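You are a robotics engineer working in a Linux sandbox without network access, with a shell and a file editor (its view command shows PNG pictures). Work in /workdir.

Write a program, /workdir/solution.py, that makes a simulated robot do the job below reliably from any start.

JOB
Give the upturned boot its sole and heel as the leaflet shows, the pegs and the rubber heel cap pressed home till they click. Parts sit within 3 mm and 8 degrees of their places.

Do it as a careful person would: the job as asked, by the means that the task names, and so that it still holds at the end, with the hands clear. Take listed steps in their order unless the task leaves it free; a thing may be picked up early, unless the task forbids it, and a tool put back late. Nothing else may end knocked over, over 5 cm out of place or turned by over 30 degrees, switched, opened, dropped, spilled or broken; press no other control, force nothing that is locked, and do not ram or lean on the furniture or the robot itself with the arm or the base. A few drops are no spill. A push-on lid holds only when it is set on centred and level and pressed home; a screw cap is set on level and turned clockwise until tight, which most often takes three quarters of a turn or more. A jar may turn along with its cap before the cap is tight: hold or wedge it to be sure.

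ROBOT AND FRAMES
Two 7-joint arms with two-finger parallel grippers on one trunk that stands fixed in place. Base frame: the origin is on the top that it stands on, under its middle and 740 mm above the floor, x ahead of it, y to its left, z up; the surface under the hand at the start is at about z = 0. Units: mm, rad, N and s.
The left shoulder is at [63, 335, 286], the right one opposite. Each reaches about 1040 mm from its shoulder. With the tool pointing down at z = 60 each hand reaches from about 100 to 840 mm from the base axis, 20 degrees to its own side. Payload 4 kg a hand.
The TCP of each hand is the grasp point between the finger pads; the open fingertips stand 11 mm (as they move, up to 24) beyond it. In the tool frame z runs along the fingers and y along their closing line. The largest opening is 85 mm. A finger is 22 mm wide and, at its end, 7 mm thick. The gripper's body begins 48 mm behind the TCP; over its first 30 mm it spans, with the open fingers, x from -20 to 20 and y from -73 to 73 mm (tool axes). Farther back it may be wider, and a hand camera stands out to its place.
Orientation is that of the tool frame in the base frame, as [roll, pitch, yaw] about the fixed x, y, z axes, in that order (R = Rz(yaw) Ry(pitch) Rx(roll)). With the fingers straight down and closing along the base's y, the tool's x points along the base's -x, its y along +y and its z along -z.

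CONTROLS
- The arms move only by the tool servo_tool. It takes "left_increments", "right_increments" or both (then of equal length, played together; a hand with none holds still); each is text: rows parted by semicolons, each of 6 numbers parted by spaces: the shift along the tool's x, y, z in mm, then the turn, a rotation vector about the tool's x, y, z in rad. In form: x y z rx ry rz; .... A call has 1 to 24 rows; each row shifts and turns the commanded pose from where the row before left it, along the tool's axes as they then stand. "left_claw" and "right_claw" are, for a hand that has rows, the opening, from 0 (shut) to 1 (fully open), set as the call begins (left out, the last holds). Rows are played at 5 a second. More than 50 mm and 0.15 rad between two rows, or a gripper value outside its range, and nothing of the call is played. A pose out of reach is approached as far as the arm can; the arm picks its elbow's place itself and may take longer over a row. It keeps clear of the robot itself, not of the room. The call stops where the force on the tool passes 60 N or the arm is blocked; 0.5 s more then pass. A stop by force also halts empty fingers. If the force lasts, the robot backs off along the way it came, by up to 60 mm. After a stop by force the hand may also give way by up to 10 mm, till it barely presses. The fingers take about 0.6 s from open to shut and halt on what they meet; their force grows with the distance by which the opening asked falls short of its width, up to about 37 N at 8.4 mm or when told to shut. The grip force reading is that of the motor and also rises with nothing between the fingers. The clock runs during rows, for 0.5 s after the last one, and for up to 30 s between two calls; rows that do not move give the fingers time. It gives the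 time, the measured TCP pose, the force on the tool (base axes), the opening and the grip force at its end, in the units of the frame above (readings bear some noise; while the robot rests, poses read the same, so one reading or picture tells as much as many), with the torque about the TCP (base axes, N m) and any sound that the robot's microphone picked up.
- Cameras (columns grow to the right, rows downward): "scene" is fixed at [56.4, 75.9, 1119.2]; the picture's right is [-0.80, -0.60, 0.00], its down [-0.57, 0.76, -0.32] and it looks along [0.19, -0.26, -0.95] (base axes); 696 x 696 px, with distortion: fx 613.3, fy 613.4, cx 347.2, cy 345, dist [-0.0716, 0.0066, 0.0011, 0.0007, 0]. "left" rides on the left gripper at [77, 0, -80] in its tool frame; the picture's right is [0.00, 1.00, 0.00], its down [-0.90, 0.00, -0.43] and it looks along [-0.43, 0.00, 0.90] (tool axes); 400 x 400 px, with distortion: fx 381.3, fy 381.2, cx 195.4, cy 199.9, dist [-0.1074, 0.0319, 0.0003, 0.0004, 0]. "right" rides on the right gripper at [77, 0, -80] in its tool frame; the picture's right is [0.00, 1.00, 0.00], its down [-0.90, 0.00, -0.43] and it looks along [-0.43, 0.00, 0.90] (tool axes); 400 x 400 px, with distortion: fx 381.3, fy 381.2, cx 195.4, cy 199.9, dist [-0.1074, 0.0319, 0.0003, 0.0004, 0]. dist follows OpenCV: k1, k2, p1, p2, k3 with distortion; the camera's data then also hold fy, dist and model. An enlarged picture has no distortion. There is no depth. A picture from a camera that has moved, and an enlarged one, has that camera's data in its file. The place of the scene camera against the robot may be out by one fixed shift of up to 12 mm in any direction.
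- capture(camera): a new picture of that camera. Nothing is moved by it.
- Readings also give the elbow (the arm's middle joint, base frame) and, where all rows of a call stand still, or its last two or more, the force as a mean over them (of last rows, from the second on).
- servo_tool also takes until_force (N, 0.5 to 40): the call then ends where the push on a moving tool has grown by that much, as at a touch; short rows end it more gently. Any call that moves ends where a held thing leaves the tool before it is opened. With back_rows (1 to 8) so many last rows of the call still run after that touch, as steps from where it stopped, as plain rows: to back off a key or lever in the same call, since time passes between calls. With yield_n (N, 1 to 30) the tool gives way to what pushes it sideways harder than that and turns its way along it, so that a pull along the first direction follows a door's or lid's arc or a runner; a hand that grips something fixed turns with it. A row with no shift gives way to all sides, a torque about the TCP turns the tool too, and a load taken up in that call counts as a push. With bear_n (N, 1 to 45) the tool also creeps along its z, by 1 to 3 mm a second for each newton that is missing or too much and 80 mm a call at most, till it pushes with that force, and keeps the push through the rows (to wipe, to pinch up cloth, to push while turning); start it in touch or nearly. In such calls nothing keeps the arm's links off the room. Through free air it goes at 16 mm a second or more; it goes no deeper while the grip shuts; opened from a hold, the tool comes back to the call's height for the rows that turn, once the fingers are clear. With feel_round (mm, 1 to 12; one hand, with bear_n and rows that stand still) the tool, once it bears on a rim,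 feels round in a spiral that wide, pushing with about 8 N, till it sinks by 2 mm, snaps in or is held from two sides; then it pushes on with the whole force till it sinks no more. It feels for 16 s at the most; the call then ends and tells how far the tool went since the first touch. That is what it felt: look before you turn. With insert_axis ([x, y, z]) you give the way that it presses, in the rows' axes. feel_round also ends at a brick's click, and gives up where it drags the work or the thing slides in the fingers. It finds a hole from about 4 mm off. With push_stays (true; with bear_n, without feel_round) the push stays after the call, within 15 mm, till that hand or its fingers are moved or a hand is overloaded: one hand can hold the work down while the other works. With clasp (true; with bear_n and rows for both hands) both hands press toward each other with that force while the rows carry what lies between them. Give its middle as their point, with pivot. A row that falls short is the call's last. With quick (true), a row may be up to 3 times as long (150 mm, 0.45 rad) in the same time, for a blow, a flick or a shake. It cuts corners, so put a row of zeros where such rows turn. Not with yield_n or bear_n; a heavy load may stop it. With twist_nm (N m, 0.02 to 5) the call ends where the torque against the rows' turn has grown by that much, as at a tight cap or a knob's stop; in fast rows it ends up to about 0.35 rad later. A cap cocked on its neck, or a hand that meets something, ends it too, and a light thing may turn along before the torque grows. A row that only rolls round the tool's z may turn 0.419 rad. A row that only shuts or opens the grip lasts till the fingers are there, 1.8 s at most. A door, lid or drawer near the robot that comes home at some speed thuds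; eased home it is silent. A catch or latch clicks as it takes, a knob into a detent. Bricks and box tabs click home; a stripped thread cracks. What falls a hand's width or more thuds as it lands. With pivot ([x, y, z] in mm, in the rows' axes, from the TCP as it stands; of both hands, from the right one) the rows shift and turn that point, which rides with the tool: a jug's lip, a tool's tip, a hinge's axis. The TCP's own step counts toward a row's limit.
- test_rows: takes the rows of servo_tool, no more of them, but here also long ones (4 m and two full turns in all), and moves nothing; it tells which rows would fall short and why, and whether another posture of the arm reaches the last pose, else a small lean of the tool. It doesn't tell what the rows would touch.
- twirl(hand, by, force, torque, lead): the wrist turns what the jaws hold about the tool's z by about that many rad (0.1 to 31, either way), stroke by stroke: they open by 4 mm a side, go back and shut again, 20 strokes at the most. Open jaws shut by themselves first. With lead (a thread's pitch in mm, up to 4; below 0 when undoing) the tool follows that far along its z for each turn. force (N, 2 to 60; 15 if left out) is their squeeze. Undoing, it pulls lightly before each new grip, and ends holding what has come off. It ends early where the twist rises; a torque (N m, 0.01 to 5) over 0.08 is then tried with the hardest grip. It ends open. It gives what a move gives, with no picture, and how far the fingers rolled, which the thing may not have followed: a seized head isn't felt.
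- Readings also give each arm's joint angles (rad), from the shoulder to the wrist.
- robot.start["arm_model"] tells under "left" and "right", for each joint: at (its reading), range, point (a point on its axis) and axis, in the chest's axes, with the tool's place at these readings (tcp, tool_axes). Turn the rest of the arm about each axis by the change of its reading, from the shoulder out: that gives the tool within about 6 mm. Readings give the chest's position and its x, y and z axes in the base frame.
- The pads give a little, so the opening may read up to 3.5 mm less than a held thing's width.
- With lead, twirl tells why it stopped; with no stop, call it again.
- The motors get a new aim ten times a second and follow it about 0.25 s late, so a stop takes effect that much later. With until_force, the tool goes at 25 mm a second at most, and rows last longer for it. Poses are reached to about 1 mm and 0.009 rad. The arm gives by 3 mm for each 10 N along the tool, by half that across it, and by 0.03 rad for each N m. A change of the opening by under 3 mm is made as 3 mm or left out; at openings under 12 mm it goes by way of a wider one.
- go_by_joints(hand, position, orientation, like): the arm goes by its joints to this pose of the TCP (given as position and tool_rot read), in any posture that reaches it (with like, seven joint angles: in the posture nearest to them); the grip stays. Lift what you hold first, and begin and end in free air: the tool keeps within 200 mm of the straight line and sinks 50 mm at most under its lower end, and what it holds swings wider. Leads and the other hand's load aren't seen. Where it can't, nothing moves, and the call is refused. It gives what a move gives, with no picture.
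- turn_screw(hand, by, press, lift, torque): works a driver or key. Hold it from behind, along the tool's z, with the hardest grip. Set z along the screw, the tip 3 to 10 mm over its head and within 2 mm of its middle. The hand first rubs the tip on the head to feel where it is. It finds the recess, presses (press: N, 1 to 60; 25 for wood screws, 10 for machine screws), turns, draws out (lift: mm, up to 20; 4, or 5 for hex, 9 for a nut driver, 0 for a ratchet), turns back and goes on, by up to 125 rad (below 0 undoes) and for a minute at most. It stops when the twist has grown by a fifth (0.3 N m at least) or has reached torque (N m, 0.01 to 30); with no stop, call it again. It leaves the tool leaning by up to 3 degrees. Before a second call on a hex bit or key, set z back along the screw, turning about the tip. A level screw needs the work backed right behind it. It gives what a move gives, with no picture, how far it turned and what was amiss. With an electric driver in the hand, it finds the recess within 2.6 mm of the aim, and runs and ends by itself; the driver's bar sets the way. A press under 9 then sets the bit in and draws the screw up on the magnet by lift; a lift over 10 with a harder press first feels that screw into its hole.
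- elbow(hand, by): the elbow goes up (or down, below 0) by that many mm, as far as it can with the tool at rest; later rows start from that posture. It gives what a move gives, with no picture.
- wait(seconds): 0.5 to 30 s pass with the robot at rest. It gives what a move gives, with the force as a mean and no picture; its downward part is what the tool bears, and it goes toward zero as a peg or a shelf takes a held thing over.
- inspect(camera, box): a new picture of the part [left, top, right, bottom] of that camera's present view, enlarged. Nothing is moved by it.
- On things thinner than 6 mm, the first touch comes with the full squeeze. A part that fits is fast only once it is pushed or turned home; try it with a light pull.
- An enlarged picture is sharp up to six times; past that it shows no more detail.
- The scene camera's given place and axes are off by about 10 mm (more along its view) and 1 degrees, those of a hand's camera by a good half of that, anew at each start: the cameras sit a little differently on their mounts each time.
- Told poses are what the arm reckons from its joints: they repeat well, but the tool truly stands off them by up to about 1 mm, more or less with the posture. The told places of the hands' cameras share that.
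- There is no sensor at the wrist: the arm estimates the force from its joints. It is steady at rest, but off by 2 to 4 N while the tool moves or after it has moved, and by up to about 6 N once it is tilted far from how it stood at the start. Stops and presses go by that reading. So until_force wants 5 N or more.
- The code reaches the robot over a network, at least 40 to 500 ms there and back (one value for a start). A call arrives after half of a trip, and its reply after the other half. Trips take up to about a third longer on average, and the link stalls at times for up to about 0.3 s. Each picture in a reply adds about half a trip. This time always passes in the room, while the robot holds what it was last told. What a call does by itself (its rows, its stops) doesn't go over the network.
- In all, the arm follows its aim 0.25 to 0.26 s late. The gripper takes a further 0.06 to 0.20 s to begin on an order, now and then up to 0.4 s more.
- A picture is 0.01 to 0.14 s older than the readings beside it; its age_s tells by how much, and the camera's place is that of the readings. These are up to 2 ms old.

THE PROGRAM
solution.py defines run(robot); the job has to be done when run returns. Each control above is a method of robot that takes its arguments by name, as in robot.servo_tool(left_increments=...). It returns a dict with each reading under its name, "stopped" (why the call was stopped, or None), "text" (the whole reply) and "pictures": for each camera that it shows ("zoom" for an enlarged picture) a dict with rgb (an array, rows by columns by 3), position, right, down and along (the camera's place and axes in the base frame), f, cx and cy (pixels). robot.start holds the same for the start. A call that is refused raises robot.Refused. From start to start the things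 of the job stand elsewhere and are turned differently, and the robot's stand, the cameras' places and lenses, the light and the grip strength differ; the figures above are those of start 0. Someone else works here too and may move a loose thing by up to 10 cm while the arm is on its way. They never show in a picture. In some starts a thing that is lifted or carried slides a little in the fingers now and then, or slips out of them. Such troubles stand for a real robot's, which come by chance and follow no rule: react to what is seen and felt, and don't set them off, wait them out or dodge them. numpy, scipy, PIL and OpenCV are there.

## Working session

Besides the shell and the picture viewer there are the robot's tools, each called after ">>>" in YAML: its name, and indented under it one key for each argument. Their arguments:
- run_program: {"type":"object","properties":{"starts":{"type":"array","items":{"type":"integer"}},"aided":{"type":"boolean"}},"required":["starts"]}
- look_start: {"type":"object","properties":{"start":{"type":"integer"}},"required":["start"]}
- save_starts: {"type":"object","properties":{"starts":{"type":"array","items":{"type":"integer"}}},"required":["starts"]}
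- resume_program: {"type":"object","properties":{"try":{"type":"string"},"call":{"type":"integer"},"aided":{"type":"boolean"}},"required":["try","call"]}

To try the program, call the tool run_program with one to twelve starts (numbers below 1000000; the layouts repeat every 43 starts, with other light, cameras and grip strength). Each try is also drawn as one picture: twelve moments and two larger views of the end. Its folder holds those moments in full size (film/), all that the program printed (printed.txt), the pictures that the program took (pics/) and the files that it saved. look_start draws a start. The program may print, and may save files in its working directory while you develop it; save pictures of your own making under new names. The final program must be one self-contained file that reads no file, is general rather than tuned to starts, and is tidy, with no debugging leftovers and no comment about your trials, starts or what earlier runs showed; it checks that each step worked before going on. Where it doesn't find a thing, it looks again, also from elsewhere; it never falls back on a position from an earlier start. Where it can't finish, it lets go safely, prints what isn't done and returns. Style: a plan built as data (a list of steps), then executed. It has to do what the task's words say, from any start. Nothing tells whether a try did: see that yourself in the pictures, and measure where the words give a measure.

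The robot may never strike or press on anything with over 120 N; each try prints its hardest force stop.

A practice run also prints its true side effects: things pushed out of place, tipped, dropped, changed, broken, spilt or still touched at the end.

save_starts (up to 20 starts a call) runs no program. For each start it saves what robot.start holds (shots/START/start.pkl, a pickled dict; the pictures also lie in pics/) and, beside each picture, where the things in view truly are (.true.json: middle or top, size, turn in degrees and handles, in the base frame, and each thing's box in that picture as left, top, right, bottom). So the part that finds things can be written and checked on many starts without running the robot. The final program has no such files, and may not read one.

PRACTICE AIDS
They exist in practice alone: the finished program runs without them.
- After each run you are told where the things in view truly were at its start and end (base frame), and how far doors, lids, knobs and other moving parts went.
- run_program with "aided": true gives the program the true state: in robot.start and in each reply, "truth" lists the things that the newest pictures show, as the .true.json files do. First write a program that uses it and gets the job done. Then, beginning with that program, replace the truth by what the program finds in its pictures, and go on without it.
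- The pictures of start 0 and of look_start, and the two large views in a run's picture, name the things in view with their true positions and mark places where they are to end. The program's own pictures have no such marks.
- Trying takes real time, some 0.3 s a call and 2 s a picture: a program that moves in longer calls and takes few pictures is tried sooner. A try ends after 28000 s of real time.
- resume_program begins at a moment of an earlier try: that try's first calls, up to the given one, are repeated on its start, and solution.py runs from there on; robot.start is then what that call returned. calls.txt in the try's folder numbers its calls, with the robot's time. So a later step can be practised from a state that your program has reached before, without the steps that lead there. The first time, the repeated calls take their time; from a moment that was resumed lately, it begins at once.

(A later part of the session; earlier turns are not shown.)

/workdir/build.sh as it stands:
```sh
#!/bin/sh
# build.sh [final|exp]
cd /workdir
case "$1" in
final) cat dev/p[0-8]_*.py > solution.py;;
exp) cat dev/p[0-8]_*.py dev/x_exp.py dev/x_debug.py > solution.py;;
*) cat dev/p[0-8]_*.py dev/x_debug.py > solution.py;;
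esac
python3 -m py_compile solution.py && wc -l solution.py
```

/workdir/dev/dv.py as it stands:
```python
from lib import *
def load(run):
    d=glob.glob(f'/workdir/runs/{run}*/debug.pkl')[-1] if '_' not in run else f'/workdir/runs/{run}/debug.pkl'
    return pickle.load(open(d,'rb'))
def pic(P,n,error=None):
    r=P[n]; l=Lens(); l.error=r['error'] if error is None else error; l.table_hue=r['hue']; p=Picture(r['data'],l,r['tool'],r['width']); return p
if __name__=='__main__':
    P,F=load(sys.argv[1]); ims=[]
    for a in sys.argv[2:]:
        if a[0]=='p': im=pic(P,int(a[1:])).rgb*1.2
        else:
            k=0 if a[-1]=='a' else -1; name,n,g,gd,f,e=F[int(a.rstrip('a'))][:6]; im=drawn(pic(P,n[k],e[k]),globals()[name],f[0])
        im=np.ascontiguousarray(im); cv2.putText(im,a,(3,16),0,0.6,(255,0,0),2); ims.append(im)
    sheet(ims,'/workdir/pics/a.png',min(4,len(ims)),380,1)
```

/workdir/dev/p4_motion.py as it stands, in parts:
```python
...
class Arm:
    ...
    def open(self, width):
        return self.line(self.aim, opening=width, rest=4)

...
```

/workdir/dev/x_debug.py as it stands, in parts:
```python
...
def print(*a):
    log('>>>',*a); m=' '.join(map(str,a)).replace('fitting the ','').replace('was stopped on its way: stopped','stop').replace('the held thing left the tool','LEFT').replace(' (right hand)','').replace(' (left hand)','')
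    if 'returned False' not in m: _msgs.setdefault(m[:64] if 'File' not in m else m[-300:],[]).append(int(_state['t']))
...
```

```bash
cd /workdir; cat dev/p5_*.py dev/p6_*.py dev/p8_*.py dev/x_debug.py dev/x_exp.py
```

```text
# --------------------------------------------------------------------------------------------------------- workbench

SURVEY = [("left", move(400, 130, 470) @ downward(0, 10 * DEGREE)),
          ("right", move(310, -280, 470) @ downward(0, 20 * DEGREE)),
          ("left", move(330, 230, 470) @ downward(-90 * DEGREE, 12 * DEGREE)),
          ("right", move(330, -120, 470) @ downward(0, 10 * DEGREE)),
          ("left", move(250, 100, 470) @ downward(40 * DEGREE, 20 * DEGREE)),
          ("right", move(300, -60, 470) @ downward(60 * DEGREE, 25 * DEGREE))]
# Yaw against the arm's own direction, pitch and distance of the views by which a camera is trued on the boot: three of
# the far ones first, then the near ones, which are like those at work.
FAR_VIEWS = [(0, 25, 300), (0, -5, 220), (-75, 45, 240), (0, 50, 240), (75, 25, 220), (-40, 30, 240), (40, 0, 240)]
NEAR_VIEWS = [(-140, 0, 150), (-90, 25, 160), (-45, 0, 145), (0, 30, 160), (45, 0, 145), (90, 25, 160), (140, 0, 150)]
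TABLE_GRID = np.array(list(product(np.arange(-240.0, 640, 80), np.arange(-680.0, 700, 80), [10.0])))
VIEW_DOUBT = doubt(0.3, 0.3, 0.3, 0.002, 0.002, 0.002)      # between two poses of an arm


class Bench:
    """The two arms and what they know of the table."""

    def __init__(self, robot):
        self.robot = robot
        self.left, self.right = Arm(robot, "left"), Arm(robot, "right")
        self.arms = {"left": self.left, "right": self.right}
        self.room = Room([self.left.linkage.shoulder, self.right.linkage.shoulder])
        for arm, other in ((self.left, self.right), (self.right, self.left)):
            arm.room, arm.other = self.room, other
        self.boots = {}         # the boot's pose as each arm measures it
        self.overviews = []
        self.unseen = TABLE_GRID
        self.searched = []      # where the part that is being looked for is not
        self.active = self.right

    def take_in(self, picture):
        """Learns the boot's place and the room's bounds from a wide picture, and keeps it for finding parts."""
        picture.lens.learn_hue(picture)
        self.overviews.append(picture)
        if self.room.boot is None:
            for hint in spot(BOOT, picture, SEAT_HEIGHT + 5, count=1):
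                found = fit(BOOT, [picture], hint.pose, doubt(10, 10, 10, 0.01, 0.01, 0.1), 6)
                if hint.score > 0.55 and found.support > 0.7:
                    self.room.boot = found.pose
        self.room.note(picture)
        clear, inside = picture.sample(cv2.erode(picture.clear, np.ones((25, 25)), borderValue=0), TABLE_GRID[:, None])
        rays = np.linspace(TABLE_GRID, picture.camera[:3, 3], 16)[1:]
        unhidden = self.room.body_distance(rays.reshape(-1, 3)).reshape(15, -1).min(0) > 0
        seen = TABLE_GRID[(clear[:, 0] > 0.9) & inside[:, 0] & unhidden]
        self.unseen = self.unseen[length(self.unseen[:, None] - seen).min(1, initial=99) > 1]
        return picture

    def explore(self, near):
        """Looks at the nearest stretch of table that has not been seen lately. Tells whether there was one."""
        places = self.unseen[self.room.distance(self.unseen) > -25]
        if len(places):
            nearest = places[np.argmin(length(places - near))]
            self.unseen = self.unseen[length(self.unseen - nearest) > 90]
            arm = self.view(places[length(places - nearest) < 170].mean(0), 380) or self.view(nearest, 300)
            if arm:
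                self.take_in(arm.look())
        return len(places) > 0

    def survey(self):
        """Looks over the table from high up. Tells whether the boot and the leaflet were found."""
        for arm in self.arms.values():
            arm.lens.learn_hue(arm.first_view)
        for index, (name, tool) in enumerate(SURVEY):
            arm = self.arms[name]
            if index < 3 or self.room.leaflet is None:
                if arm.route(tool) is None:
                    self.make_way(arm, tool[:3, 3])
                arm.travel(tool)
                self.take_in(arm.look())
        for arm in self.arms.values():
            self.room.note(arm.first_view)
        return self.room.leaflet is not None

    def make_way(self, arm, *places):
        """Parks the other arm well away from the places where an arm is going to work."""
        self.active, idle = arm, arm.other

        def distance(angles):
            balls = idle.balls(angles, idle.width)
            rods = [(place * [1, 1, 0], place * [1, 1, 0] + 700 * UP) for place in places]
            rods += [(top, arm.linkage.shoulder + 400 * UP) for _, top in rods]
            return min(np.min(rod_distance(balls[:, :3], *rod) - balls[:, 3]) for rod in rods)

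        choices = [(min(distance(idle.angles), 260), None)]
        for yaw, (reach, height, pitch) in product(np.arange(-120, 121, 15), ((270, 330, 0), (380, 660, 40))):
            tool = move(*idle.linkage.shoulder[:2], height, yaw=yaw * DEGREE) @ move(reach) @ downward(0, pitch * DEGREE)
            angles = idle.posture(tool, 25) if choices[0][0] < 240 else None
            if angles is not None:
                choices.append((min(distance(angles), 260) - 12 * np.abs(angles - idle.angles).max() - 10, tool))
        for _, tool in sorted(choices, key=lambda choice: -choice[0]):
            if tool is None:
                return
            if idle.route(tool):
                return idle.travel(tool)

    def view(self, point, distance, arms=None):
        """Brings a camera to look at a point. Gives its arm, or None."""
        def effort(arm):
            return abs(length(point[:2] - arm.linkage.shoulder[:2]) - 350) + 120 * (arm is not self.active)

        for arm in sorted(arms or self.arms.values(), key=effort):
            self.make_way(arm, point)
            if arm.view(point, distance):
                return arm
        return None

    def true_camera(self, arm):
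        """Measures the boot from several sides, which tells both its pose and how the camera sits on the hand."""
        boot, sightings = self.room.boot, []
        self.make_way(arm, boot[:3, 3], apply(boot, 2 * BOOT.middle))
        outward = np.arctan2(*(boot[:2, 3] - arm.linkage.shoulder[:2])[::-1])
        for view in FAR_VIEWS + NEAR_VIEWS:
            near, (yaw, pitch, distance) = view in NEAR_VIEWS, view
            middle = apply(boot, (40, 0, 0) if near else BOOT.middle)
            tool = arm.viewpoint(middle, distance, outward + yaw * DEGREE, pitch * DEGREE)
            if near != (len(sightings) >= 3) or arm.posture(tool) is None or arm.route(tool) is None:
                continue
            arm.travel(tool)
            picture = arm.look()
            hints = [] if near else spot(BOOT, picture, middle[2], middle, 30, count=1)
            guess, spread = hints[0].pose if hints else boot, 3 if near else 10
            found = fit(BOOT, [picture], guess, doubt(spread, spread, spread, 0.03, 0.03, 0.05), 4 if near else 6)
            if found.support > 0.75:
                sightings.append((picture.told, inverse(picture.camera) @ found.pose, found.doubt + VIEW_DOUBT))
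                boot, arm.lens.error = reconcile(sightings, boot)
                self.room.boot = boot
        self.boots[arm.name] = boot
        return len(sightings) >= 5


def reconcile(sightings, boot):
    """The pose of the level boot and the error of the camera's mount that agree best with sightings of the boot."""
    about = move(*BOOT.middle)

    def unpack(values):
        return move(*values[:3], yaw=values[3]), nudge(values[4:])

    def misfits(values):
        frame, error = unpack(values)
        parts = [np.linalg.solve(np.linalg.cholesky(spread), gap(told @ error @ seen @ about, frame @ about))
                 for told, seen, spread in sightings]
        return np.concatenate(parts + [values[4:] / np.repeat([6, 0.01], 3), [(values[2] - SEAT_HEIGHT) / 0.7]])

    start = np.r_[boot[:3, 3], heading(boot), np.zeros(6)]
    return unpack(least_squares(misfits, start, x_scale=[1, 1, 1, 0.01] + [1] * 3 + [0.01] * 3).x)


# ----------------------------------------------------------------------------------------------------- finding parts

# shape is the part as it shows; side is 1 where it lies right way up and -1 where it lies upside down.
Sighting = namedtuple("Sighting", "shape side pose doubt pictures")
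PEDESTAL = 17.0         # height at which the small parts are laid out


def corners(shape, frame, margin):
    """The corners of a box round a posed shape."""
    points = shape.edges(shape.middle + [300, 0, 100])[0]
    return apply(frame, list(product(*zip(points.min(0) - margin, points.max(0) + margin))))


def tilted(shape, frame, **angles):
    return frame @ move(*shape.middle, **angles) @ move(*-shape.middle)


def guesses(shape, level):
    """Poses, with their doubts, in which a plate may lie where its colour was seen."""
    if shape is PEG_BLOCK:
        yield level, doubt(5, 5, 0.3, 0.005, 0.005, 0.1)
    elif shape.arched:
        for pitch, yaw in product((0, -0.3, 0.3), (0, np.pi)):
            yield tilted(shape, level, yaw=yaw, pitch=pitch), doubt(10, 10, 15, 0.25, 0.25, 0.1)
    else:
        yield level, doubt(5, 5, 10, 0.01, 0.01, 0.1)
        for roll, pitch in ((0, 0), (0.3, 0), (-0.3, 0), (0, 0.3), (0, -0.3)):
            yield tilted(shape, level, roll=roll, pitch=pitch), doubt(5, 5, 10, 0.2, 0.2, 0.2)


def readings(shape, picture, point, radius):
    """The ways in which a loose part may lie near a point, by the colours in a picture."""
    if shape is PEG:
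        for (outline, placing), spread in zip(PEG_OUTLINES, (doubt(8, 4, 4, 0.1, 0.05, 0.01), doubt(4, 4, 5, 0.01, 0.01, 0.01))):
            for hint in spot(outline, picture, point[2] + outline.top - 10, point, radius):
                yield from [Sighting(PEG, 1, hint.pose @ placing, spread, [])] * (hint.score > 0.3)
    else:
        for side in (1, -1) if shape.arched else (1,):
            model = shape if side > 0 else shape.reshaped(1, side)
            for hint in spot(model, picture, point[2], point, radius, count=2):
                if hint.score > 0.3:
                    yield from (Sighting(model, side, *guess, []) for guess in guesses(model, hint.pose))


def recognise(shape, picture, point, radius):
    """The reading of a picture that its edges bear out best, or None. The likelier readings come first."""
    best, support = None, 0.7
    for reading in readings(shape, picture, point, radius):
        found = fit(reading.shape, [picture], reading.pose, reading.doubt, 3 + shape.size / 30)
        if found.support > support:
            best, support = reading._replace(pose=found.pose), found.support + (0.03 if shape.arched else 0.12)
        if support > 0.93:
            break
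    return best


def examine(bench, arm, shape, point):
    """Looks for a loose part near a point, and measures it in an enlarged picture. Gives the sighting or None."""
    rough = recognise(shape, bench.take_in(arm.look()), point, 50 if point[2] < 100 else 90)
    if rough is None:
        return None
    picture = arm.look(corners(rough.shape, rough.pose, 10))
    spread = rough.doubt + doubt(0, 0, 0, 0.02, 0.02, 0)
    found = fit(rough.shape, [picture], rough.pose, spread, 3)
    ray = picture.camera[:3, 3] - apply(found.pose, rough.shape.middle)
    sunk = max(2 - apply(found.pose, rough.shape.inner)[:, 2].min(), 0)
    frame = move(*sunk * ray / ray[2]) @ found.pose
    return rough._replace(pose=frame, doubt=spread, pictures=[picture]) if found.support > 0.6 else None


def with_side(found):
    """The sighting of a small plate that has tumbled, with the side that it shows: the shank's back has no rib, the
    cap's has holes, and a lift's outline is not quite the same on both sides."""
    shape, _, frame, spread, pictures = found
    if shape is SHANK:
        over = relief(pictures[0], frame @ move(z=2.5), 15, 4.3) < 0.02
    elif shape is CAP:
        over = relief(pictures[0], frame @ move(HOLES[0][0], 0, CAP.top), 1.5, 18) > 0.07
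    elif shape in (BROWN_LIFT, CREAM_LIFT, RED_LIFT):
        right, wrong = (fit(model, pictures, frame, spread, 2).misfit for model in (shape, shape.reshaped(1, -1)))
        over = wrong < 0.85 * right
    else:
        over = False
    return found._replace(shape=shape.reshaped(1, -1), side=-1) if over else found


def leads(bench, shape, places):
    """Points where a plate may lie: the given ones, then what pictures hint at, with new pictures as they run out."""
    height = PEDESTAL + shape.thickness if 40 < shape.size < 100 else max(shape.top, 12)
    read, faint = [], []
    yield from places
    while True:
        unread = [picture for picture in bench.overviews if picture not in read]
        if unread:
            read.append(unread[-1])
            hints = [hint for hint in spot(shape, unread[-1], height) if hint.score > 0.3]
            faint = sorted(faint + [hint for hint in hints if hint.score <= 0.6], key=lambda hint: hint.score)[-5:]
            yield from (apply(hint.pose, shape.middle) for hint in hints if hint.score > 0.6)
        elif faint:
            yield apply(faint.pop().pose, shape.middle)
        elif not bench.explore(places[0] if places else bench.room.boot[:3, 3]):
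            return


def search(bench, shape, points):
    """Looks closely at one point after another until a loose part is found. Gives its sighting or None."""
    for point in points:
        new = all(shape is not sought or length(point - other) > 45 for sought, other in bench.searched)
        if new and bench.room.distance(point[None])[0] > -25:
            arm = bench.view(point, 190 + 0.55 * shape.size)
            bench.searched.append((shape, point))
            found = arm and examine(bench, arm, shape, point)
            if found:
                return found
    return None


def above_block(points):
    return points[..., 2] > 14


def peg_in_block(bench):
    """The sighting of a peg that stands in the block, or None."""
    block = search(bench, PEG_BLOCK, leads(bench, PEG_BLOCK, []))
    if block is None:
        return None
    slots = [block.pose @ move(x, 0, 4.0) for x in (-40, 0, 40)
             if not open_hole(block.pictures[-1], block.pose @ move(x, 0, PEG_BLOCK.top))]
    slot = max(slots, key=lambda slot: length(slot[:3, 3] - bench.right.linkage.shoulder), default=None)
    return None if slot is None else Sighting(PEG, 1, slot, doubt(1, 1, 0.7, 0.015, 0.015, 0.01), [])


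def locate(bench, shape, places):
    """Finds a loose part, first at the places where it was last known to be."""
    if shape is PEG:
        found = (search(bench, PEG, places) or peg_in_block(bench)
                 or search(bench, PEG, leads(bench, PEG_OUTLINES[0][0], places)))
    else:
        found = search(bench, shape, leads(bench, shape, places))
    bench.searched = []
    if found is None:
        bench.unseen = TABLE_GRID
        raise Trouble("it was not found")
    return found
ATTEMPTS = 12


def persist(name, attempt, *arguments):
    """Repeats an attempt until it tells of success."""
    for _ in range(ATTEMPTS):
        try:
            if attempt(*arguments):
                return
        except Trouble as trouble:
            print(f"{name}: {trouble}")
    raise Trouble(f"{name} did not succeed")


def prepare(bench):
    persist("the survey of the table", bench.survey)
    for arm in bench.arms.values():
        persist(f"truing the {arm.name} camera", bench.true_camera, arm)


def execute(bench, plan):
    """Carries out the steps in their order. Gives the fitter that was at work last, and the steps that are not done."""
    for number, step in enumerate(plan):
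        fitter = Fitter(bench, step)
        try:
            persist(f"fitting the {step.name}", fitter.attempt)
        except Trouble:
            return fitter, plan[number:]
        if step.shape is PEG:
            bench.room.pegs.append(step.seat[:2, 3])
    return fitter, []


def run(robot):
    bench, undone = Bench(robot), PLAN
    try:
        prepare(bench)
        fitter, undone = execute(bench, PLAN)
        fitter.recover()
        if fitter.held is not None:
            fitter.set_down()
        bench.active.line(raised(bench.active.aim, 60), until_force=10)
    except Trouble as trouble:
        print(f"Stopped: {trouble}.")
    print(f"Not done: {', '.join(step.name for step in undone)}." if undone else "The sole and the heel are fitted.")


# ---- development harness
import warnings as _w; _w.simplefilter('ignore')
import pickle as _pk, time as _time, traceback as _tb, builtins as _bi
np.set_printoptions(linewidth=200, suppress=True, precision=2)
_log=open('log.txt','w'); _state={'t':0,'calls':0}; _sum=[]
def log(*a): _bi.print(*a,file=_log); _log.flush()
_msgs={}
def print(*a):
    log('>>>',*a); m=' '.join(map(str,a)).replace('fitting the ','').replace('was stopped on its way: stopped','stop').replace('the held thing left the tool','LEFT').replace(' (right hand)','').replace(' (left hand)','')
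    if 'returned False' not in m: _msgs.setdefault(m[:64] if 'File' not in m else m[-300:],[]).append(int(_state['t']))
def show(T): return '(%.2f %.2f %.2f | %.2f %.2f %.2f)'%(*T[:3,3],*np.degrees(Rotation.from_matrix(T[:3,:3]).as_euler('xyz')))
_NAME={id(v):k for k,v in list(globals().items()) if isinstance(v,(Plate,Peg))}
_pics=[]; _fits=[]; _rooms=[]
_pinit=Picture.__init__
def _init(self,data,lens,tool=None,width=None,*a,**k):
    _pinit(self,data,lens,tool,width,*a,**k); self.n=len(_pics)
    _pics.append(dict(data=data,tool=tool,width=width,error=lens.error.copy(),hue=lens.table_hue.copy()))
Picture.__init__=_init
_fit=fit
def fit(shape,picture,guess,guess_doubt,*a,**k):
    f=_fit(shape,picture,guess,guess_doubt,*a,**k)
    _fits.append((_NAME.get(id(shape)),[p.n for p in picture],guess,guess_doubt,tuple(f),[p.lens.error.copy() for p in picture],a[0] if a else 4))
    g=gap(guess@move(*shape.middle),f.pose@move(*shape.middle))
    log('   fit%d %s p%s %s sup %.2f moved %s'%(len(_fits)-1,_NAME.get(id(shape)),[p.n for p in picture],show(f.pose),f.support,g*[1,1,1,57.3,57.3,57.3]))
    return f
_call=Arm.call
def _c(self,control,**a):
    try: r=_call(self,control,**a)
    except Refusal as e:
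        print('refused'); log('  REFUSED',e,show(self.tool),self.angles,{k:np.round(v,2) for k,v in a.items() if k in ('position','orientation','like')}); raise
    self._last=(control,a,r); _state['t']=r['t']; _state['calls']+=1; return r
Arm.call=_c
def _wrap(name):
    f=getattr(Arm,name)
    def g(self,target,*a,**k):
        try: return f(self,target,*a,**k)
        finally:
            if hasattr(self,'_last'):
                c,aa,r=self._last; e=gap(target,self.tool)
                extra=' '.join(l for l in r['text'].split('\n') if not l.startswith(('left_','right_','left joints','right joints','chest','t:','stopped')))
                log('  %s %s t%.0f #%d %s err %s w%.1f/%.0f F%s %s %s %s'%(self.name[0],name,r['t'],_state['calls']+len(_pics)-2,target[:3,3].round(1),e*[1,1,1,57.3,57.3,57.3],self.width,r[self.name+'_grip_force'],self.force.round(0),{a:(round(float(b),1) if np.isscalar(b) else '') for a,b in k.items() if a!='rest'} or '',(r['stopped'] or '')[:150],extra))
    setattr(Arm,name,g)
_wrap('line'); _wrap('travel')
_route=Arm.route
def _ro(self,target):
    t=_time.time(); r=_route(self,target)
    if r is None or len(r)>3 or _time.time()-t>2: log('   route',self.name,r and len(r),'cpu %.1f'%(_time.time()-t))
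    if r is None: _pk.dump((dict(vars(self.room)),{a.name:(a.aim,a.angles,a.width,a.load) for a in (self,self.other)},self.name,target),open('noroute%d.pkl'%min(len(_rooms),3),'wb')); _rooms.append(0)
    return r
Arm.route=_ro
def _dumpstate(b,name):
    st=dict(call=_state['calls']+len(_pics)-2+_state.get('offset',0),room=dict(vars(b.room)),boots=b.boots,active=b.active.name,unseen=b.unseen,
        overviews=[(_pics[p.n]['data'],'left' if p.lens is b.left.lens else 'right',p.tool,p.width,p.clear.astype(np.float16)) for p in b.overviews],
        arms={n:dict(aim=a.aim,barred=a.barred,lens=dict(vars(a.lens))) for n,a in b.arms.items()})
    _states[name]=st; return st['call']
_states={}
_finit=Fitter.__init__
def _fi(self,bench,step):
    log('STEP',step.name,'call',_dumpstate(bench,step.name)); _finit(self,bench,step)
Fitter.__init__=_fi
_fatt=Fitter.attempt
def _fa(self):
    r=_fatt(self)
    if not r: print(self.step.name+': attempt returned False')
    return r
Fitter.attempt=_fa
_fin=Fitter.feel_in
def _fe(self,seat):
    p=_fin(self,seat); d=(p-seat)[:2,3]; log('  depth %.1f'%(seat[2,3]+self.step.entry-(self.arm.tool@self.held)[2,3]))
    if length(d)>0: print(self.step.name+': probe %s'%d.round(1))
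    return p
Fitter.feel_in=_fe
_cg=Fitter.choose_grip
def _cgw(self):
    t=_time.time(); out=_cg(self); log('  grip',out[0].name,show(out[1].tool),'pitch',out[1].pitch,'cost %.1f'%out[1].cost,'side',self.found.side,'cpu %.1f'%(_time.time()-t)); return out
Fitter.choose_grip=_cgw
for _n in ('set_down','press'):
    def _w(self,_f=getattr(Fitter,_n),_n=_n):
        print(self.step.name+': '+_n); return _f(self)
    setattr(Fitter,_n,_w)
class _Proxy:
    def __init__(s,robot,start): s._r=robot; s.start=start
    def __getattr__(s,k): return getattr(s._r,k)
def restore(robot,run,name):
    states,start=_pk.load(open(f'/workdir/runs/{run}/states.pkl','rb')); st=states[name]
    b=Bench(_Proxy(robot,start)); vars(b.room).update(st['room']); b.boots=st['boots']; b.active=b.arms[st['active']]; b.unseen=st['unseen']
    for n,a in b.arms.items():
        if n+'_position' in robot.start: a.read(robot.start)
        a.aim=st['arms'][n]['aim']; a.barred=st['arms'][n]['barred']; vars(a.lens).update(st['arms'][n]['lens'])
    for data,n,tool,width,clear in st['overviews']:
        p=Picture(data,b.arms[n].lens,tool,width); p.clear=np.float32(clear); b.overviews.append(p)
    for a in b.arms.values(): a.call('wait',seconds=0.5)
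    _state['start']=start
    return b,PLAN[[s.name for s in PLAN].index(name):]
def auto(robot,*runs):
    best=[]
    for run in runs:
        states,start=_pk.load(open(f'/workdir/runs/{run}/states.pkl','rb'))
        for name,st in states.items():
            best.append((sum(length(np.array(robot.start[n+'_position'])-st['arms'][n]['aim'][:3,3]) for n in ('left','right') if n+'_position' in robot.start),run,name))
    d,run,name=min(best); _bi.print(run,name,round(d,1))
    return restore(robot,run,name)
ATTEMPTS=7
_run=globals().get('experiment',run)
def run(robot):
    t=_time.time()
    try: _run(robot)
    except Exception: print(_tb.format_exc()[-700:])
    _pk.dump((_pics,_fits),open('debug.pkl','wb')); _pk.dump((_states,_state.get('start',dict(robot.start))),open('states.pkl','wb')); _bi.print(' | '.join('%s @%d%s'%(m,ts[0],'x%d'%len(ts) if len(ts)>1 else '') for m,ts in _msgs.items()))
def experiment(robot):
    b,plan=auto(robot,'041_start37'); out=[]
    for arm in (b.right,b.left):
        b.make_way(arm,b.room.boot[:3,3])
        top=apply(b.boots[arm.name],(24,0,0)); out_=np.arctan2(*(top[:2]-arm.linkage.shoulder[:2])[::-1])
        for yaw,pitch in ((0,0),(90,0),(0,40),(90,40),(0,-35)):
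            tool=move(*top)@downward(out_+yaw*DEGREE,pitch*DEGREE)@move(np.clip(pitch,-11,11),0,-fingertip(0))
            if workable(arm,raised(tool,3),0,raised(tool,50)) is None: continue
            arm.travel(raised(tool,50)); arm.glide(raised(tool,4),8,opening=0,rest=3); f0=arm.force.copy()
            for d in ((0,0,-4),(0,0,-9),(0,0,-14),(2,0,-14),(0,2,-14),(-2,0,-14),(0,-2,-14),(0,0,-7)):
                arm.line(move(*d)@tool,2,rest=2)
                _,pts,ax=arm.linkage.forward(arm.angles)
                out.append(dict(arm=arm.name,yaw=yaw,pitch=pitch,aim=arm.aim,tool=arm.tool,F=arm.force-f0,pts=pts,ax=ax))
            arm.line(raised(tool,50),8)
    _pk.dump(out,open('comp.pkl','wb'))
```

```bash
cd /workdir; sed -i 's/if workable(arm,raised(tool,3),0,raised(tool,50)) is None: continue/if arm.solve(tool) is None or arm.route(raised(tool,50)) is None: continue/' dev/x_exp.py && ./build.sh exp; cat dev/lg.sh; cat dev/dv2.py | head -50; cat dev/off.py
```

```text
1845 solution.py
#!/bin/sh
# lg.sh RUN_startN 'step regex' [max lines]
awk -v p="$2" '/^STEP/{on=($0~p)} on' /workdir/runs/$1/log.txt | sed -e 's/stopped in row/row/; s/(right hand)//; s/(left hand)//; s/; the commanded pose.*line, as[a-z ]*//; s/; the commanded pose is now the measured one//; s/the force on the tool changed by as much as was asked/FORCE/; s/  */ /g; s/{.until_force.: \([0-9]*\).0}/u\1/' | cut -c1-${4:-210} | head -${3:-60}
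from dv import *
# dv2.py run:fit run:pN ...  (brightened)
ims=[]; cache={}
for a in sys.argv[1:]:
    run,k=a.split(':'); P,F=cache.setdefault(run,None) or load(run); cache[run]=(P,F)
    if k[0]=='p': im=pic(P,int(k[1:])).rgb*1.2
    else:
        name,n,g,gd,f,e=F[int(k)][:6]; p=pic(P,n[-1],e[-1]); p.rgb=255*(p.rgb/255)**0.6; im=drawn(p,globals()[name or 'OUTSOLE'],f[0])
    im=np.ascontiguousarray(im); cv2.putText(im,a[4:],(3,16),0,0.5,(255,0,0),1); ims.append(im)
sheet(ims,'/workdir/pics/a.png',min(4,len(ims)),380,1)
from dv import *
class Fake:
    class Refused(Exception): pass
    def __init__(s,start): s.start=start
def bench_at(run,name):
    states,start=pickle.load(open(f'/workdir/runs/{run}/states.pkl','rb')); st=states[name]
    b=Bench(Fake(start)); vars(b.room).update(st['room']); b.boots=st['boots']; b.active=b.arms[st['active']]; b.unseen=st['unseen']
    for n,a in b.arms.items():
        a.aim=a.tool=st['arms'][n]['aim']; vars(a.lens).update(st['arms'][n]['lens']); s=a.linkage.solve(a.aim); a.angles=a.angles if s is None else s
    return b
def put(a,tool,width=None):
    a.aim=a.tool=tool; a.angles=a.linkage.solve(tool); a.width=width or a.width
```

>>> resume_program:
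  try: "041_start37"
  call: 46

```text
start 37: the program ran to its end; ended at 318 s after 93 calls; force stops 0; side effects: none; picture: runs/053_start37/film.png
truly, at the start (base frame, mm): leather midsole middle [487.0, 73.0, 5.0], turned 93.0 degrees; rubber outsole middle [123.0, 156.0, 9.0], turned -132.0 degrees; brown heel lift middle [452.0, -318.0, 19.0], turned -89.0 degrees; cream heel lift middle [450.0, -148.0, 19.0], turned -89.0 degrees; red heel lift middle [451.0, -233.0, 19.0], turned -89.0 degrees; steel shank middle [350.0, -150.0, 19.0], turned -89.0 degrees; cork filler middle [351.0, -235.0, 19.0], turned -89.0 degrees; beech peg middle [217.0, -71.0, 21.0], turned -103.0 degrees; beech peg middle [208.0, -110.0, 21.0], turned -103.0 degrees; beech peg middle [199.0, -149.0, 21.0], turned -103.0 degrees; rubber heel cap middle [352.0, -320.0, 21.0], turned -89.0 degrees; leaflet middle [641.0, 67.0, 133.0], turned -90.0 degrees; heel board middle [396.0, -235.0, 9.0], turned -89.0 degrees
truly, at the end (base frame, mm): leather midsole middle [487.0, 73.0, 5.0], turned 93.0 degrees; rubber outsole middle [123.0, 156.0, 9.0], turned -132.0 degrees; brown heel lift middle [452.0, -318.0, 19.0], turned -89.0 degrees; cream heel lift middle [450.0, -148.0, 19.0], turned -89.0 degrees; red heel lift middle [451.0, -233.0, 19.0], turned -89.0 degrees; steel shank middle [350.0, -150.0, 19.0], turned -89.0 degrees; cork filler middle [351.0, -235.0, 19.0], turned -89.0 degrees; beech peg middle [217.0, -71.0, 21.0], turned -103.0 degrees; beech peg middle [208.0, -110.0, 21.0], turned -103.0 degrees; beech peg middle [199.0, -149.0, 21.0], turned -103.0 degrees; rubber heel cap middle [352.0, -320.0, 21.0], turned -89.0 degrees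; peg block middle [208.0, -110.0, 8.0], turned -103.0 degrees; sole board middle [267.0, 349.0, 14.0], turned -79.0 degrees; leaflet middle [641.0, 67.0, 133.0], turned -90.0 degrees; heel board middle [396.0, -235.0, 9.0], turned -89.0 degrees
041_start37 peg 1 0.5
```

```bash
cd /workdir/dev; cat > /tmp/c1.py <<'E'
import pickle, numpy as np
np.set_printoptions(linewidth=200, suppress=True, precision=2)
D=pickle.load(open('/workdir/runs/053_start37/comp.pkl','rb'))
for d in D:
    e=(d['tool']-d['aim'])[:3,3]
    from scipy.spatial.transform import Rotation as R
    r=np.degrees(R.from_matrix(d['tool'][:3,:3]@d['aim'][:3,:3].T).as_rotvec())
    print(d['arm'],d['yaw'],d['pitch'],'aim',d['aim'][:3,3],'tool',d['tool'][:3,3],'defl',e,'rot',r,'F',d['F'])
E
python3 /tmp/c1.py
```

```text
right 0 0 aim [317.15 101.38 163.15] tool [317.7 101.8 166.7] defl [0.55 0.42 3.55] rot [0.2  0.12 0.17] F [-0.6 -0.2  7.2]
right 0 0 aim [317.15 101.38 158.15] tool [317.7 101.8 166.7] defl [0.55 0.42 8.55] rot [0.3  0.06 0.23] F [-2.1 -2.7 15.9]
right 0 0 aim [317.15 101.38 153.15] tool [317.6 101.8 166.7] defl [ 0.45  0.42 13.55] rot [0.3  0.06 0.23] F [-3.5 -5.2 24.9]
right 0 0 aim [319.15 101.38 153.15] tool [317.7 101.8 166.7] defl [-1.45  0.42 13.55] rot [0.26 0.22 0.23] F [-5.6 -6.6 25.4]
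right 0 0 aim [317.15 103.38 153.15] tool [317.6 101.8 166.7] defl [ 0.45 -1.58 13.55] rot [0.15 0.02 0.23] F [-4.5 -9.4 26. ]
right 0 0 aim [315.15 101.38 153.15] tool [317.6 101.8 166.7] defl [ 2.45  0.42 13.55] rot [ 0.26 -0.13  0.11] F [-0.3 -4.3 24.2]
right 0 0 aim [317.15  99.38 153.15] tool [317.7 101.7 166.7] defl [ 0.55  2.32 13.55] rot [0.38 0.08 0.23] F [-3.5 -2.8 24.3]
right 0 0 aim [317.15 101.38 160.15] tool [317.7 101.8 166.7] defl [0.55 0.42 6.55] rot [0.25 0.09 0.23] F [-1.6 -1.8 12.7]
right 90 0 aim [317.15 101.38 163.15] tool [317.3 101.5 167. ] defl [0.15 0.12 3.85] rot [ 0.12 -0.2   0.12] F [-1.1 -2.1  9.7]
right 90 0 aim [317.15 101.38 158.15] tool [317.3 101.4 167. ] defl [0.15 0.02 8.85] rot [ 0.22 -0.26  0.12] F [-2.5 -4.6 18.5]
right 90 0 aim [317.15 101.38 153.15] tool [317.3 101.4 166.9] defl [ 0.15  0.02 13.75] rot [ 0.32 -0.32  0.12] F [-3.3 -7.5 27.3]
right 90 0 aim [319.15 101.38 153.15] tool [317.3 101.5 166.9] defl [-1.85  0.12 13.75] rot [ 0.18 -0.11  0.12] F [-6.7 -8.1 27.9]
right 90 0 aim [317.15 103.38 153.15] tool [317.3 101.5 167. ] defl [ 0.15 -1.88 13.85] rot [ 0.25 -0.21  0.12] F [-3.1 -9.9 27.9]
right 90 0 aim [315.15 101.38 153.15] tool [317.2 101.4 167. ] defl [ 2.05  0.02 13.85] rot [ 0.4  -0.51  0.12] F [ 0.  -6.9 26.5]
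right 90 0 aim [317.15  99.38 153.15] tool [317.2 101.3 166.9] defl [ 0.05  1.92 13.75] rot [ 0.57 -0.34  0.12] F [-2.7 -3.3 25.8]
right 90 0 aim [317.15 101.38 160.15] tool [317.3 101.5 167. ] defl [0.15 0.12 6.85] rot [ 0.17 -0.23  0.12] F [-1.4 -3.8 15. ]
right 0 40 aim [313.43  95.14 164.52] tool [313.5  95.7 168.4] defl [0.07 0.56 3.88] rot [ 0.28 -0.08 -0.  ] F [-0.8 -2.6  7.2]
right 0 40 aim [313.43  95.14 159.52] tool [313.4  95.6 168.3] defl [-0.03  0.46  8.78] rot [ 0.49 -0.27 -0.1 ] F [-3.  -6.3 15.6]
right 0 40 aim [313.43  95.14 154.52] tool [313.3  95.5 168.2] defl [-0.13  0.36 13.68] rot [ 0.87 -0.55 -0.14] F [-4.7 -9.4 24.6]
right 0 40 aim [315.43  95.14 154.52] tool [313.5  95.5 168.2] defl [-1.93  0.36 13.68] rot [ 0.72 -0.35  0.17] F [-8.  -9.8 25.3]
right 0 40 aim [313.43  97.14 154.52] tool [313.4  95.6 168.2] defl [-0.03 -1.54 13.68] rot [ 0.74 -0.53 -0.18] F [ -4.6 -11.7  25.2]
right 0 40 aim [311.43  95.14 154.52] tool [313.3  95.5 168.2] defl [ 1.87  0.36 13.68] rot [ 0.89 -0.61 -0.12] F [-2.7 -8.2 23.8]
right 0 40 aim [313.43  93.14 154.52] tool [313.4  95.5 168.2] defl [-0.03  2.36 13.68] rot [ 1.16 -0.61  0.06] F [-4.1 -5.2 23. ]
right 0 40 aim [313.43  95.14 161.52] tool [313.5  95.7 168.3] defl [0.07 0.56 6.78] rot [ 0.57 -0.37 -0.14] F [-1.3 -3.3 11.3]
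right 90 40 aim [323.39  97.66 164.52] tool [323.5  97.9 168.2] defl [0.11 0.24 3.68] rot [ 0.1   0.2  -0.09] F [-0.2 -1.8  7.1]
right 90 40 aim [323.39  97.66 159.52] tool [323.5  97.8 168.1] defl [0.11 0.14 8.58] rot [ 0.34  0.26 -0.01] F [-0.9 -4.2 16.4]
right 90 40 aim [323.39  97.66 154.52] tool [323.6  97.7 168.1] defl [ 0.21  0.04 13.58] rot [0.47 0.31 0.09] F [-1.7 -6.6 25.9]
right 90 40 aim [325.39  97.66 154.52] tool [323.7  97.8 168.1] defl [-1.69  0.14 13.58] rot [0.38 0.5  0.12] F [-3.3 -7.5 26.3]
right 90 40 aim [323.39  99.66 154.52] tool [323.6  97.9 168.1] defl [ 0.21 -1.76 13.58] rot [0.26 0.3  0.18] F [-1.4 -8.9 26.5]
right 90 40 aim [321.39  97.66 154.52] tool [323.4  97.8 168.1] defl [ 2.01  0.14 13.58] rot [0.49 0.1  0.09] F [ 0.9 -6.8 25.5]
right 90 40 aim [323.39  95.66 154.52] tool [323.5  97.6 168.1] defl [ 0.11  1.94 13.58] rot [0.83 0.23 0.08] F [-1.3 -2.8 24.6]
right 90 40 aim [323.39  97.66 161.52] tool [323.5  97.9 168.1] defl [0.11 0.24 6.58] rot [0.2  0.2  0.06] F [-0.4 -3.6 12.6]
left 0 0 aim [317.94 101.31 162.68] tool [318.1 101.1 166.7] defl [ 0.16 -0.21  4.02] rot [ 0.07 -0.06 -0.16] F [-2.4  1.5  9.7]
left 0 0 aim [317.94 101.31 157.68] tool [318.1 101.1 166.7] defl [ 0.16 -0.21  9.02] rot [ 0.07 -0.06 -0.16] F [-5.3  4.1 23.8]
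left 0 0 aim [317.94 101.31 152.68] tool [318.  101.1 166.7] defl [ 0.06 -0.21 14.02] rot [-0.01 -0.15 -0.16] F [-7.6  6.2 35.5]
left 0 0 aim [319.94 101.31 152.68] tool [318.1 101.1 166.7] defl [-1.84 -0.21 14.02] rot [ 0.03 -0.02 -0.16] F [-11.5   6.   36.6]
left 0 0 aim [317.94 103.31 152.68] tool [318.1 101.2 166.7] defl [ 0.16 -2.11 14.02] rot [-0.14 -0.03 -0.16] F [-7.7  2.  34.6]
left 0 0 aim [315.94 101.31 152.68] tool [318.  101.1 166.7] defl [ 2.06 -0.21 14.02] rot [ 0.2  -0.26 -0.16] F [-3.4  6.4 34.4]
left 0 0 aim [317.94  99.31 152.68] tool [318.  101.  166.7] defl [ 0.06  1.69 14.02] rot [ 0.24 -0.21 -0.16] F [-7.2 10.5 36.4]
left 0 0 aim [317.94 101.31 159.68] tool [318.1 101.1 166.7] defl [ 0.16 -0.21  7.02] rot [ 0.07 -0.06 -0.16] F [-4.2  3.3 19.2]
left 90 0 aim [317.94 101.31 162.68] tool [318.3 101.1 167. ] defl [ 0.36 -0.21  4.32] rot [-0.06 -0.07  0.14] F [-0.7  1.4 10.5]
left 90 0 aim [317.94 101.31 157.68] tool [318.3 101.1 167. ] defl [ 0.36 -0.21  9.32] rot [-0.14 -0.15  0.14] F [-3.4  3.8 24.6]
left 90 0 aim [317.94 101.31 152.68] tool [318.3 101.1 167. ] defl [ 0.36 -0.21 14.32] rot [-0.14 -0.15  0.14] F [-5.8  5.9 36.3]
left 90 0 aim [319.94 101.31 152.68] tool [318.3 101.1 167. ] defl [-1.64 -0.21 14.32] rot [-0.06 -0.07  0.14] F [-8.2  4.7 36.7]
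left 90 0 aim [317.94 103.31 152.68] tool [318.3 101.2 167. ] defl [ 0.36 -2.11 14.32] rot [-0.29 -0.33  0.14] F [-6.2  1.8 35.3]
left 90 0 aim [315.94 101.31 152.68] tool [318.2 101.2 167. ] defl [ 2.26 -0.11 14.32] rot [-0.25 -0.36  0.14] F [-1.6  6.3 35.2]
left 90 0 aim [317.94  99.31 152.68] tool [318.3 101.1 167. ] defl [ 0.36  1.79 14.32] rot [ 0.03 -0.14  0.14] F [-3.6  9.4 36.6]
left 90 0 aim [317.94 101.31 159.68] tool [318.3 101.1 167. ] defl [ 0.36 -0.21  7.32] rot [-0.06 -0.07  0.14] F [-2.4  3.  20.1]
left 90 40 aim [313.13  95.88 164.04] tool [313.5  95.9 168.4] defl [0.37 0.02 4.36] rot [ 0.1  -0.05  0.16] F [-1.   0.  11.1]
left 90 40 aim [313.13  95.88 159.04] tool [313.4  95.8 168.3] defl [ 0.27 -0.08  9.26] rot [ 0.16 -0.24  0.19] F [-2.2  1.  23.8]
left 90 40 aim [313.13  95.88 154.04] tool [313.3  95.8 168.2] defl [ 0.17 -0.08 14.16] rot [ 0.32 -0.49  0.17] F [-3.4  2.2 36.7]
left 90 40 aim [315.13  95.88 154.04] tool [313.4  95.8 168.2] defl [-1.73 -0.08 14.16] rot [ 0.25 -0.31  0.19] F [-6.1  1.8 37.2]
left 90 40 aim [313.13  97.88 154.04] tool [313.3  95.9 168.3] defl [ 0.17 -1.98 14.26] rot [-0.04 -0.47  0.22] F [-2.9 -1.3 36.5]
left 90 40 aim [311.13  95.88 154.04] tool [313.1  95.8 168.2] defl [ 1.97 -0.08 14.16] rot [ 0.24 -0.94  0.3 ] F [ 1.6  1.9 38.5]
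left 90 40 aim [313.13  93.88 154.04] tool [313.3  95.7 168.2] defl [ 0.17  1.82 14.16] rot [ 0.49 -0.64  0.29] F [-2.5  3.6 39.5]
left 90 40 aim [313.13  95.88 161.04] tool [313.4  95.8 168.3] defl [ 0.27 -0.08  7.26] rot [ 0.16 -0.24  0.19] F [-1.9  0.9 21.5]
left 0 -35 aim [321.67  98.01 164.58] tool [321.8  97.7 168.9] defl [ 0.13 -0.31  4.32] rot [ 0.06 -0.04  0.07] F [-1.6  1.3  9.1]
left 0 -35 aim [321.67  98.01 159.58] tool [321.8  97.7 168.8] defl [ 0.13 -0.31  9.22] rot [0.14 0.04 0.13] F [-2.8  2.5 21. ]
left 0 -35 aim [321.67  98.01 154.58] tool [321.8  97.6 168.8] defl [ 0.13 -0.41 14.22] rot [0.17 0.09 0.07] F [-3.9  3.8 32.8]
left 0 -35 aim [323.67  98.01 154.58] tool [321.9  97.6 168.8] defl [-1.77 -0.41 14.22] rot [0.22 0.36 0.12] F [-6.4  3.3 33.3]
left 0 -35 aim [321.67 100.01 154.58] tool [321.8  97.8 168.8] defl [ 0.13 -2.21 14.22] rot [-0.12  0.12  0.07] F [-3.6 -0.2 32.4]
left 0 -35 aim [319.67  98.01 154.58] tool [321.7  97.7 168.8] defl [ 2.03 -0.31 14.22] rot [ 0.06 -0.19  0.12] F [-0.6  1.8 32.2]
left 0 -35 aim [321.67  96.01 154.58] tool [321.9  97.5 168.8] defl [ 0.23  1.49 14.22] rot [0.4  0.2  0.18] F [-4.9  6.3 33. ]
left 0 -35 aim [321.67  98.01 161.58] tool [321.8  97.7 168.9] defl [ 0.13 -0.31  7.32] rot [-0.05  0.06  0.12] F [-3.   0.7 16. ]
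```

```bash
cd /workdir/dev; cat > /tmp/c2.py <<'E'
import pickle, numpy as np
from scipy.optimize import nnls
np.set_printoptions(linewidth=200, suppress=True, precision=2)
D=pickle.load(open('/workdir/runs/053_start37/comp.pkl','rb'))
G=[D[i:i+8] for i in range(0,len(D),8)]
A=[];B=[];Js=[]
for g in G:
    E=np.array([(d['tool']-d['aim'])[:3,3] for d in g]); F=np.array([d['F'] for d in g])
    K=np.linalg.lstsq(E-E.mean(0),F-F.mean(0),rcond=None)[0].T
    C=np.linalg.inv(K); d=g[0]; tip=d['tool'][:3,3]+24*d['tool'][:3,2]
    J=np.cross(d['ax'],tip-d['pts']).T; Js.append(J)
    print(d['arm'],d['yaw'],d['pitch'],'Cz',C[:,2],'slant',C[:2,2]/C[2,2],'Cxx,yy',C[0,0].round(2),C[1,1].round(2))
    A.append(np.array([np.outer(J[:,i],J[:,i]).ravel() for i in range(7)]).T); B.append(C.ravel())
c,r=nnls(np.vstack(A),np.concatenate(B)); print(1e-3/np.maximum(c,1e-12),r)
for J in Js:
    C=J@np.diag(c)@J.T; print(C[:,2],C[:2,2]/C[2,2])
for w in ([1,1,1,1,1,1,1],[1,1,1,1,2,2,2],[1,1,1.5,1.5,3,3,3]):
  print(w)
  for J in Js:
    C=J@np.diag(w)@J.T; print('  ',C[:2,2]/C[2,2], C[2,2]/1e5)
E
python3 /tmp/c2.py
```

```text
right 0 0 Cz [0.1  0.17 0.62] slant [0.15 0.27] Cxx,yy 0.79 0.67
right 90 0 Cz [0.06 0.17 0.64] slant [0.1  0.26] Cxx,yy 0.6 0.64
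right 0 40 Cz [0.18 0.21 0.67] slant [0.27 0.31] Cxx,yy 0.77 0.68
right 90 40 Cz [0.06 0.15 0.58] slant [0.1  0.25] Cxx,yy 0.9 0.66
left 0 0 Cz [ 0.11 -0.1   0.44] slant [ 0.25 -0.21] Cxx,yy 0.51 0.47
left 90 0 Cz [ 0.16 -0.12  0.45] slant [ 0.36 -0.27] Cxx,yy 0.69 0.59
left 90 40 Cz [ 0.02 -0.05  0.39] slant [ 0.05 -0.12] Cxx,yy 0.48 0.81
left 0 -35 Cz [ 0.05 -0.04  0.43] slant [ 0.11 -0.1 ] Cxx,yy 0.71 0.61
[4.09e+02 4.88e+02 1.00e+09 9.53e+02 3.19e+02 4.22e+02 1.06e-02] 0.8070195067615883
[0.15 0.25 0.6 ] [0.25 0.41]
[0.15 0.24 0.59] [0.26 0.41]
[0.28 0.39 0.78] [0.35 0.5 ]
[0.02 0.19 0.58] [0.04 0.34]
[ 0.18 -0.15  0.3 ] [ 0.59 -0.51]
[ 0.18 -0.16  0.3 ] [ 0.58 -0.52]
[ 0.12 -0.01  0.29] [ 0.43 -0.04]
[-0.02  0.01  0.34] [-0.06  0.03]
[1, 1, 1, 1, 1, 1, 1]
   [0.31 0.55] 3.2632178028400824
   [0.31 0.55] 3.2579535339397228
   [0.39 0.61] 4.38238278990099
   [0.02 0.49] 2.9945750463904033
   [ 0.76 -0.68] 1.7190529166715889
   [ 0.76 -0.68] 1.7258950007771805
   [ 0.55 -0.11] 1.3968395099774753
   [ 0.1  -0.11] 1.5374291535728428
[1, 1, 1, 1, 2, 2, 2]
   [0.31 0.55] 3.2632355340481785
   [0.31 0.55] 3.257967869195169
   [0.43 0.63] 4.835463830224222
   [-0.12  0.5 ] 3.4323730948049556
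   [ 0.76 -0.68] 1.7190532854238019
   [ 0.76 -0.68] 1.7259064525455217
   [0.58 0.15] 1.8315321292115891
   [-0.13  0.09] 1.902171337492468
[1, 1, 1.5, 1.5, 3, 3, 3]
   [0.37 0.66] 3.6305344394744345
   [0.36 0.66] 3.6267275293789605
   [0.49 0.72] 5.9568853618822635
   [-0.2   0.58] 4.179656366866123
   [ 0.89 -0.8 ] 1.9839601862416563
   [ 0.9 -0.8] 1.993114648933597
   [0.66 0.26] 2.3447431539427472
   [-0.23  0.18] 2.287965727919737
```

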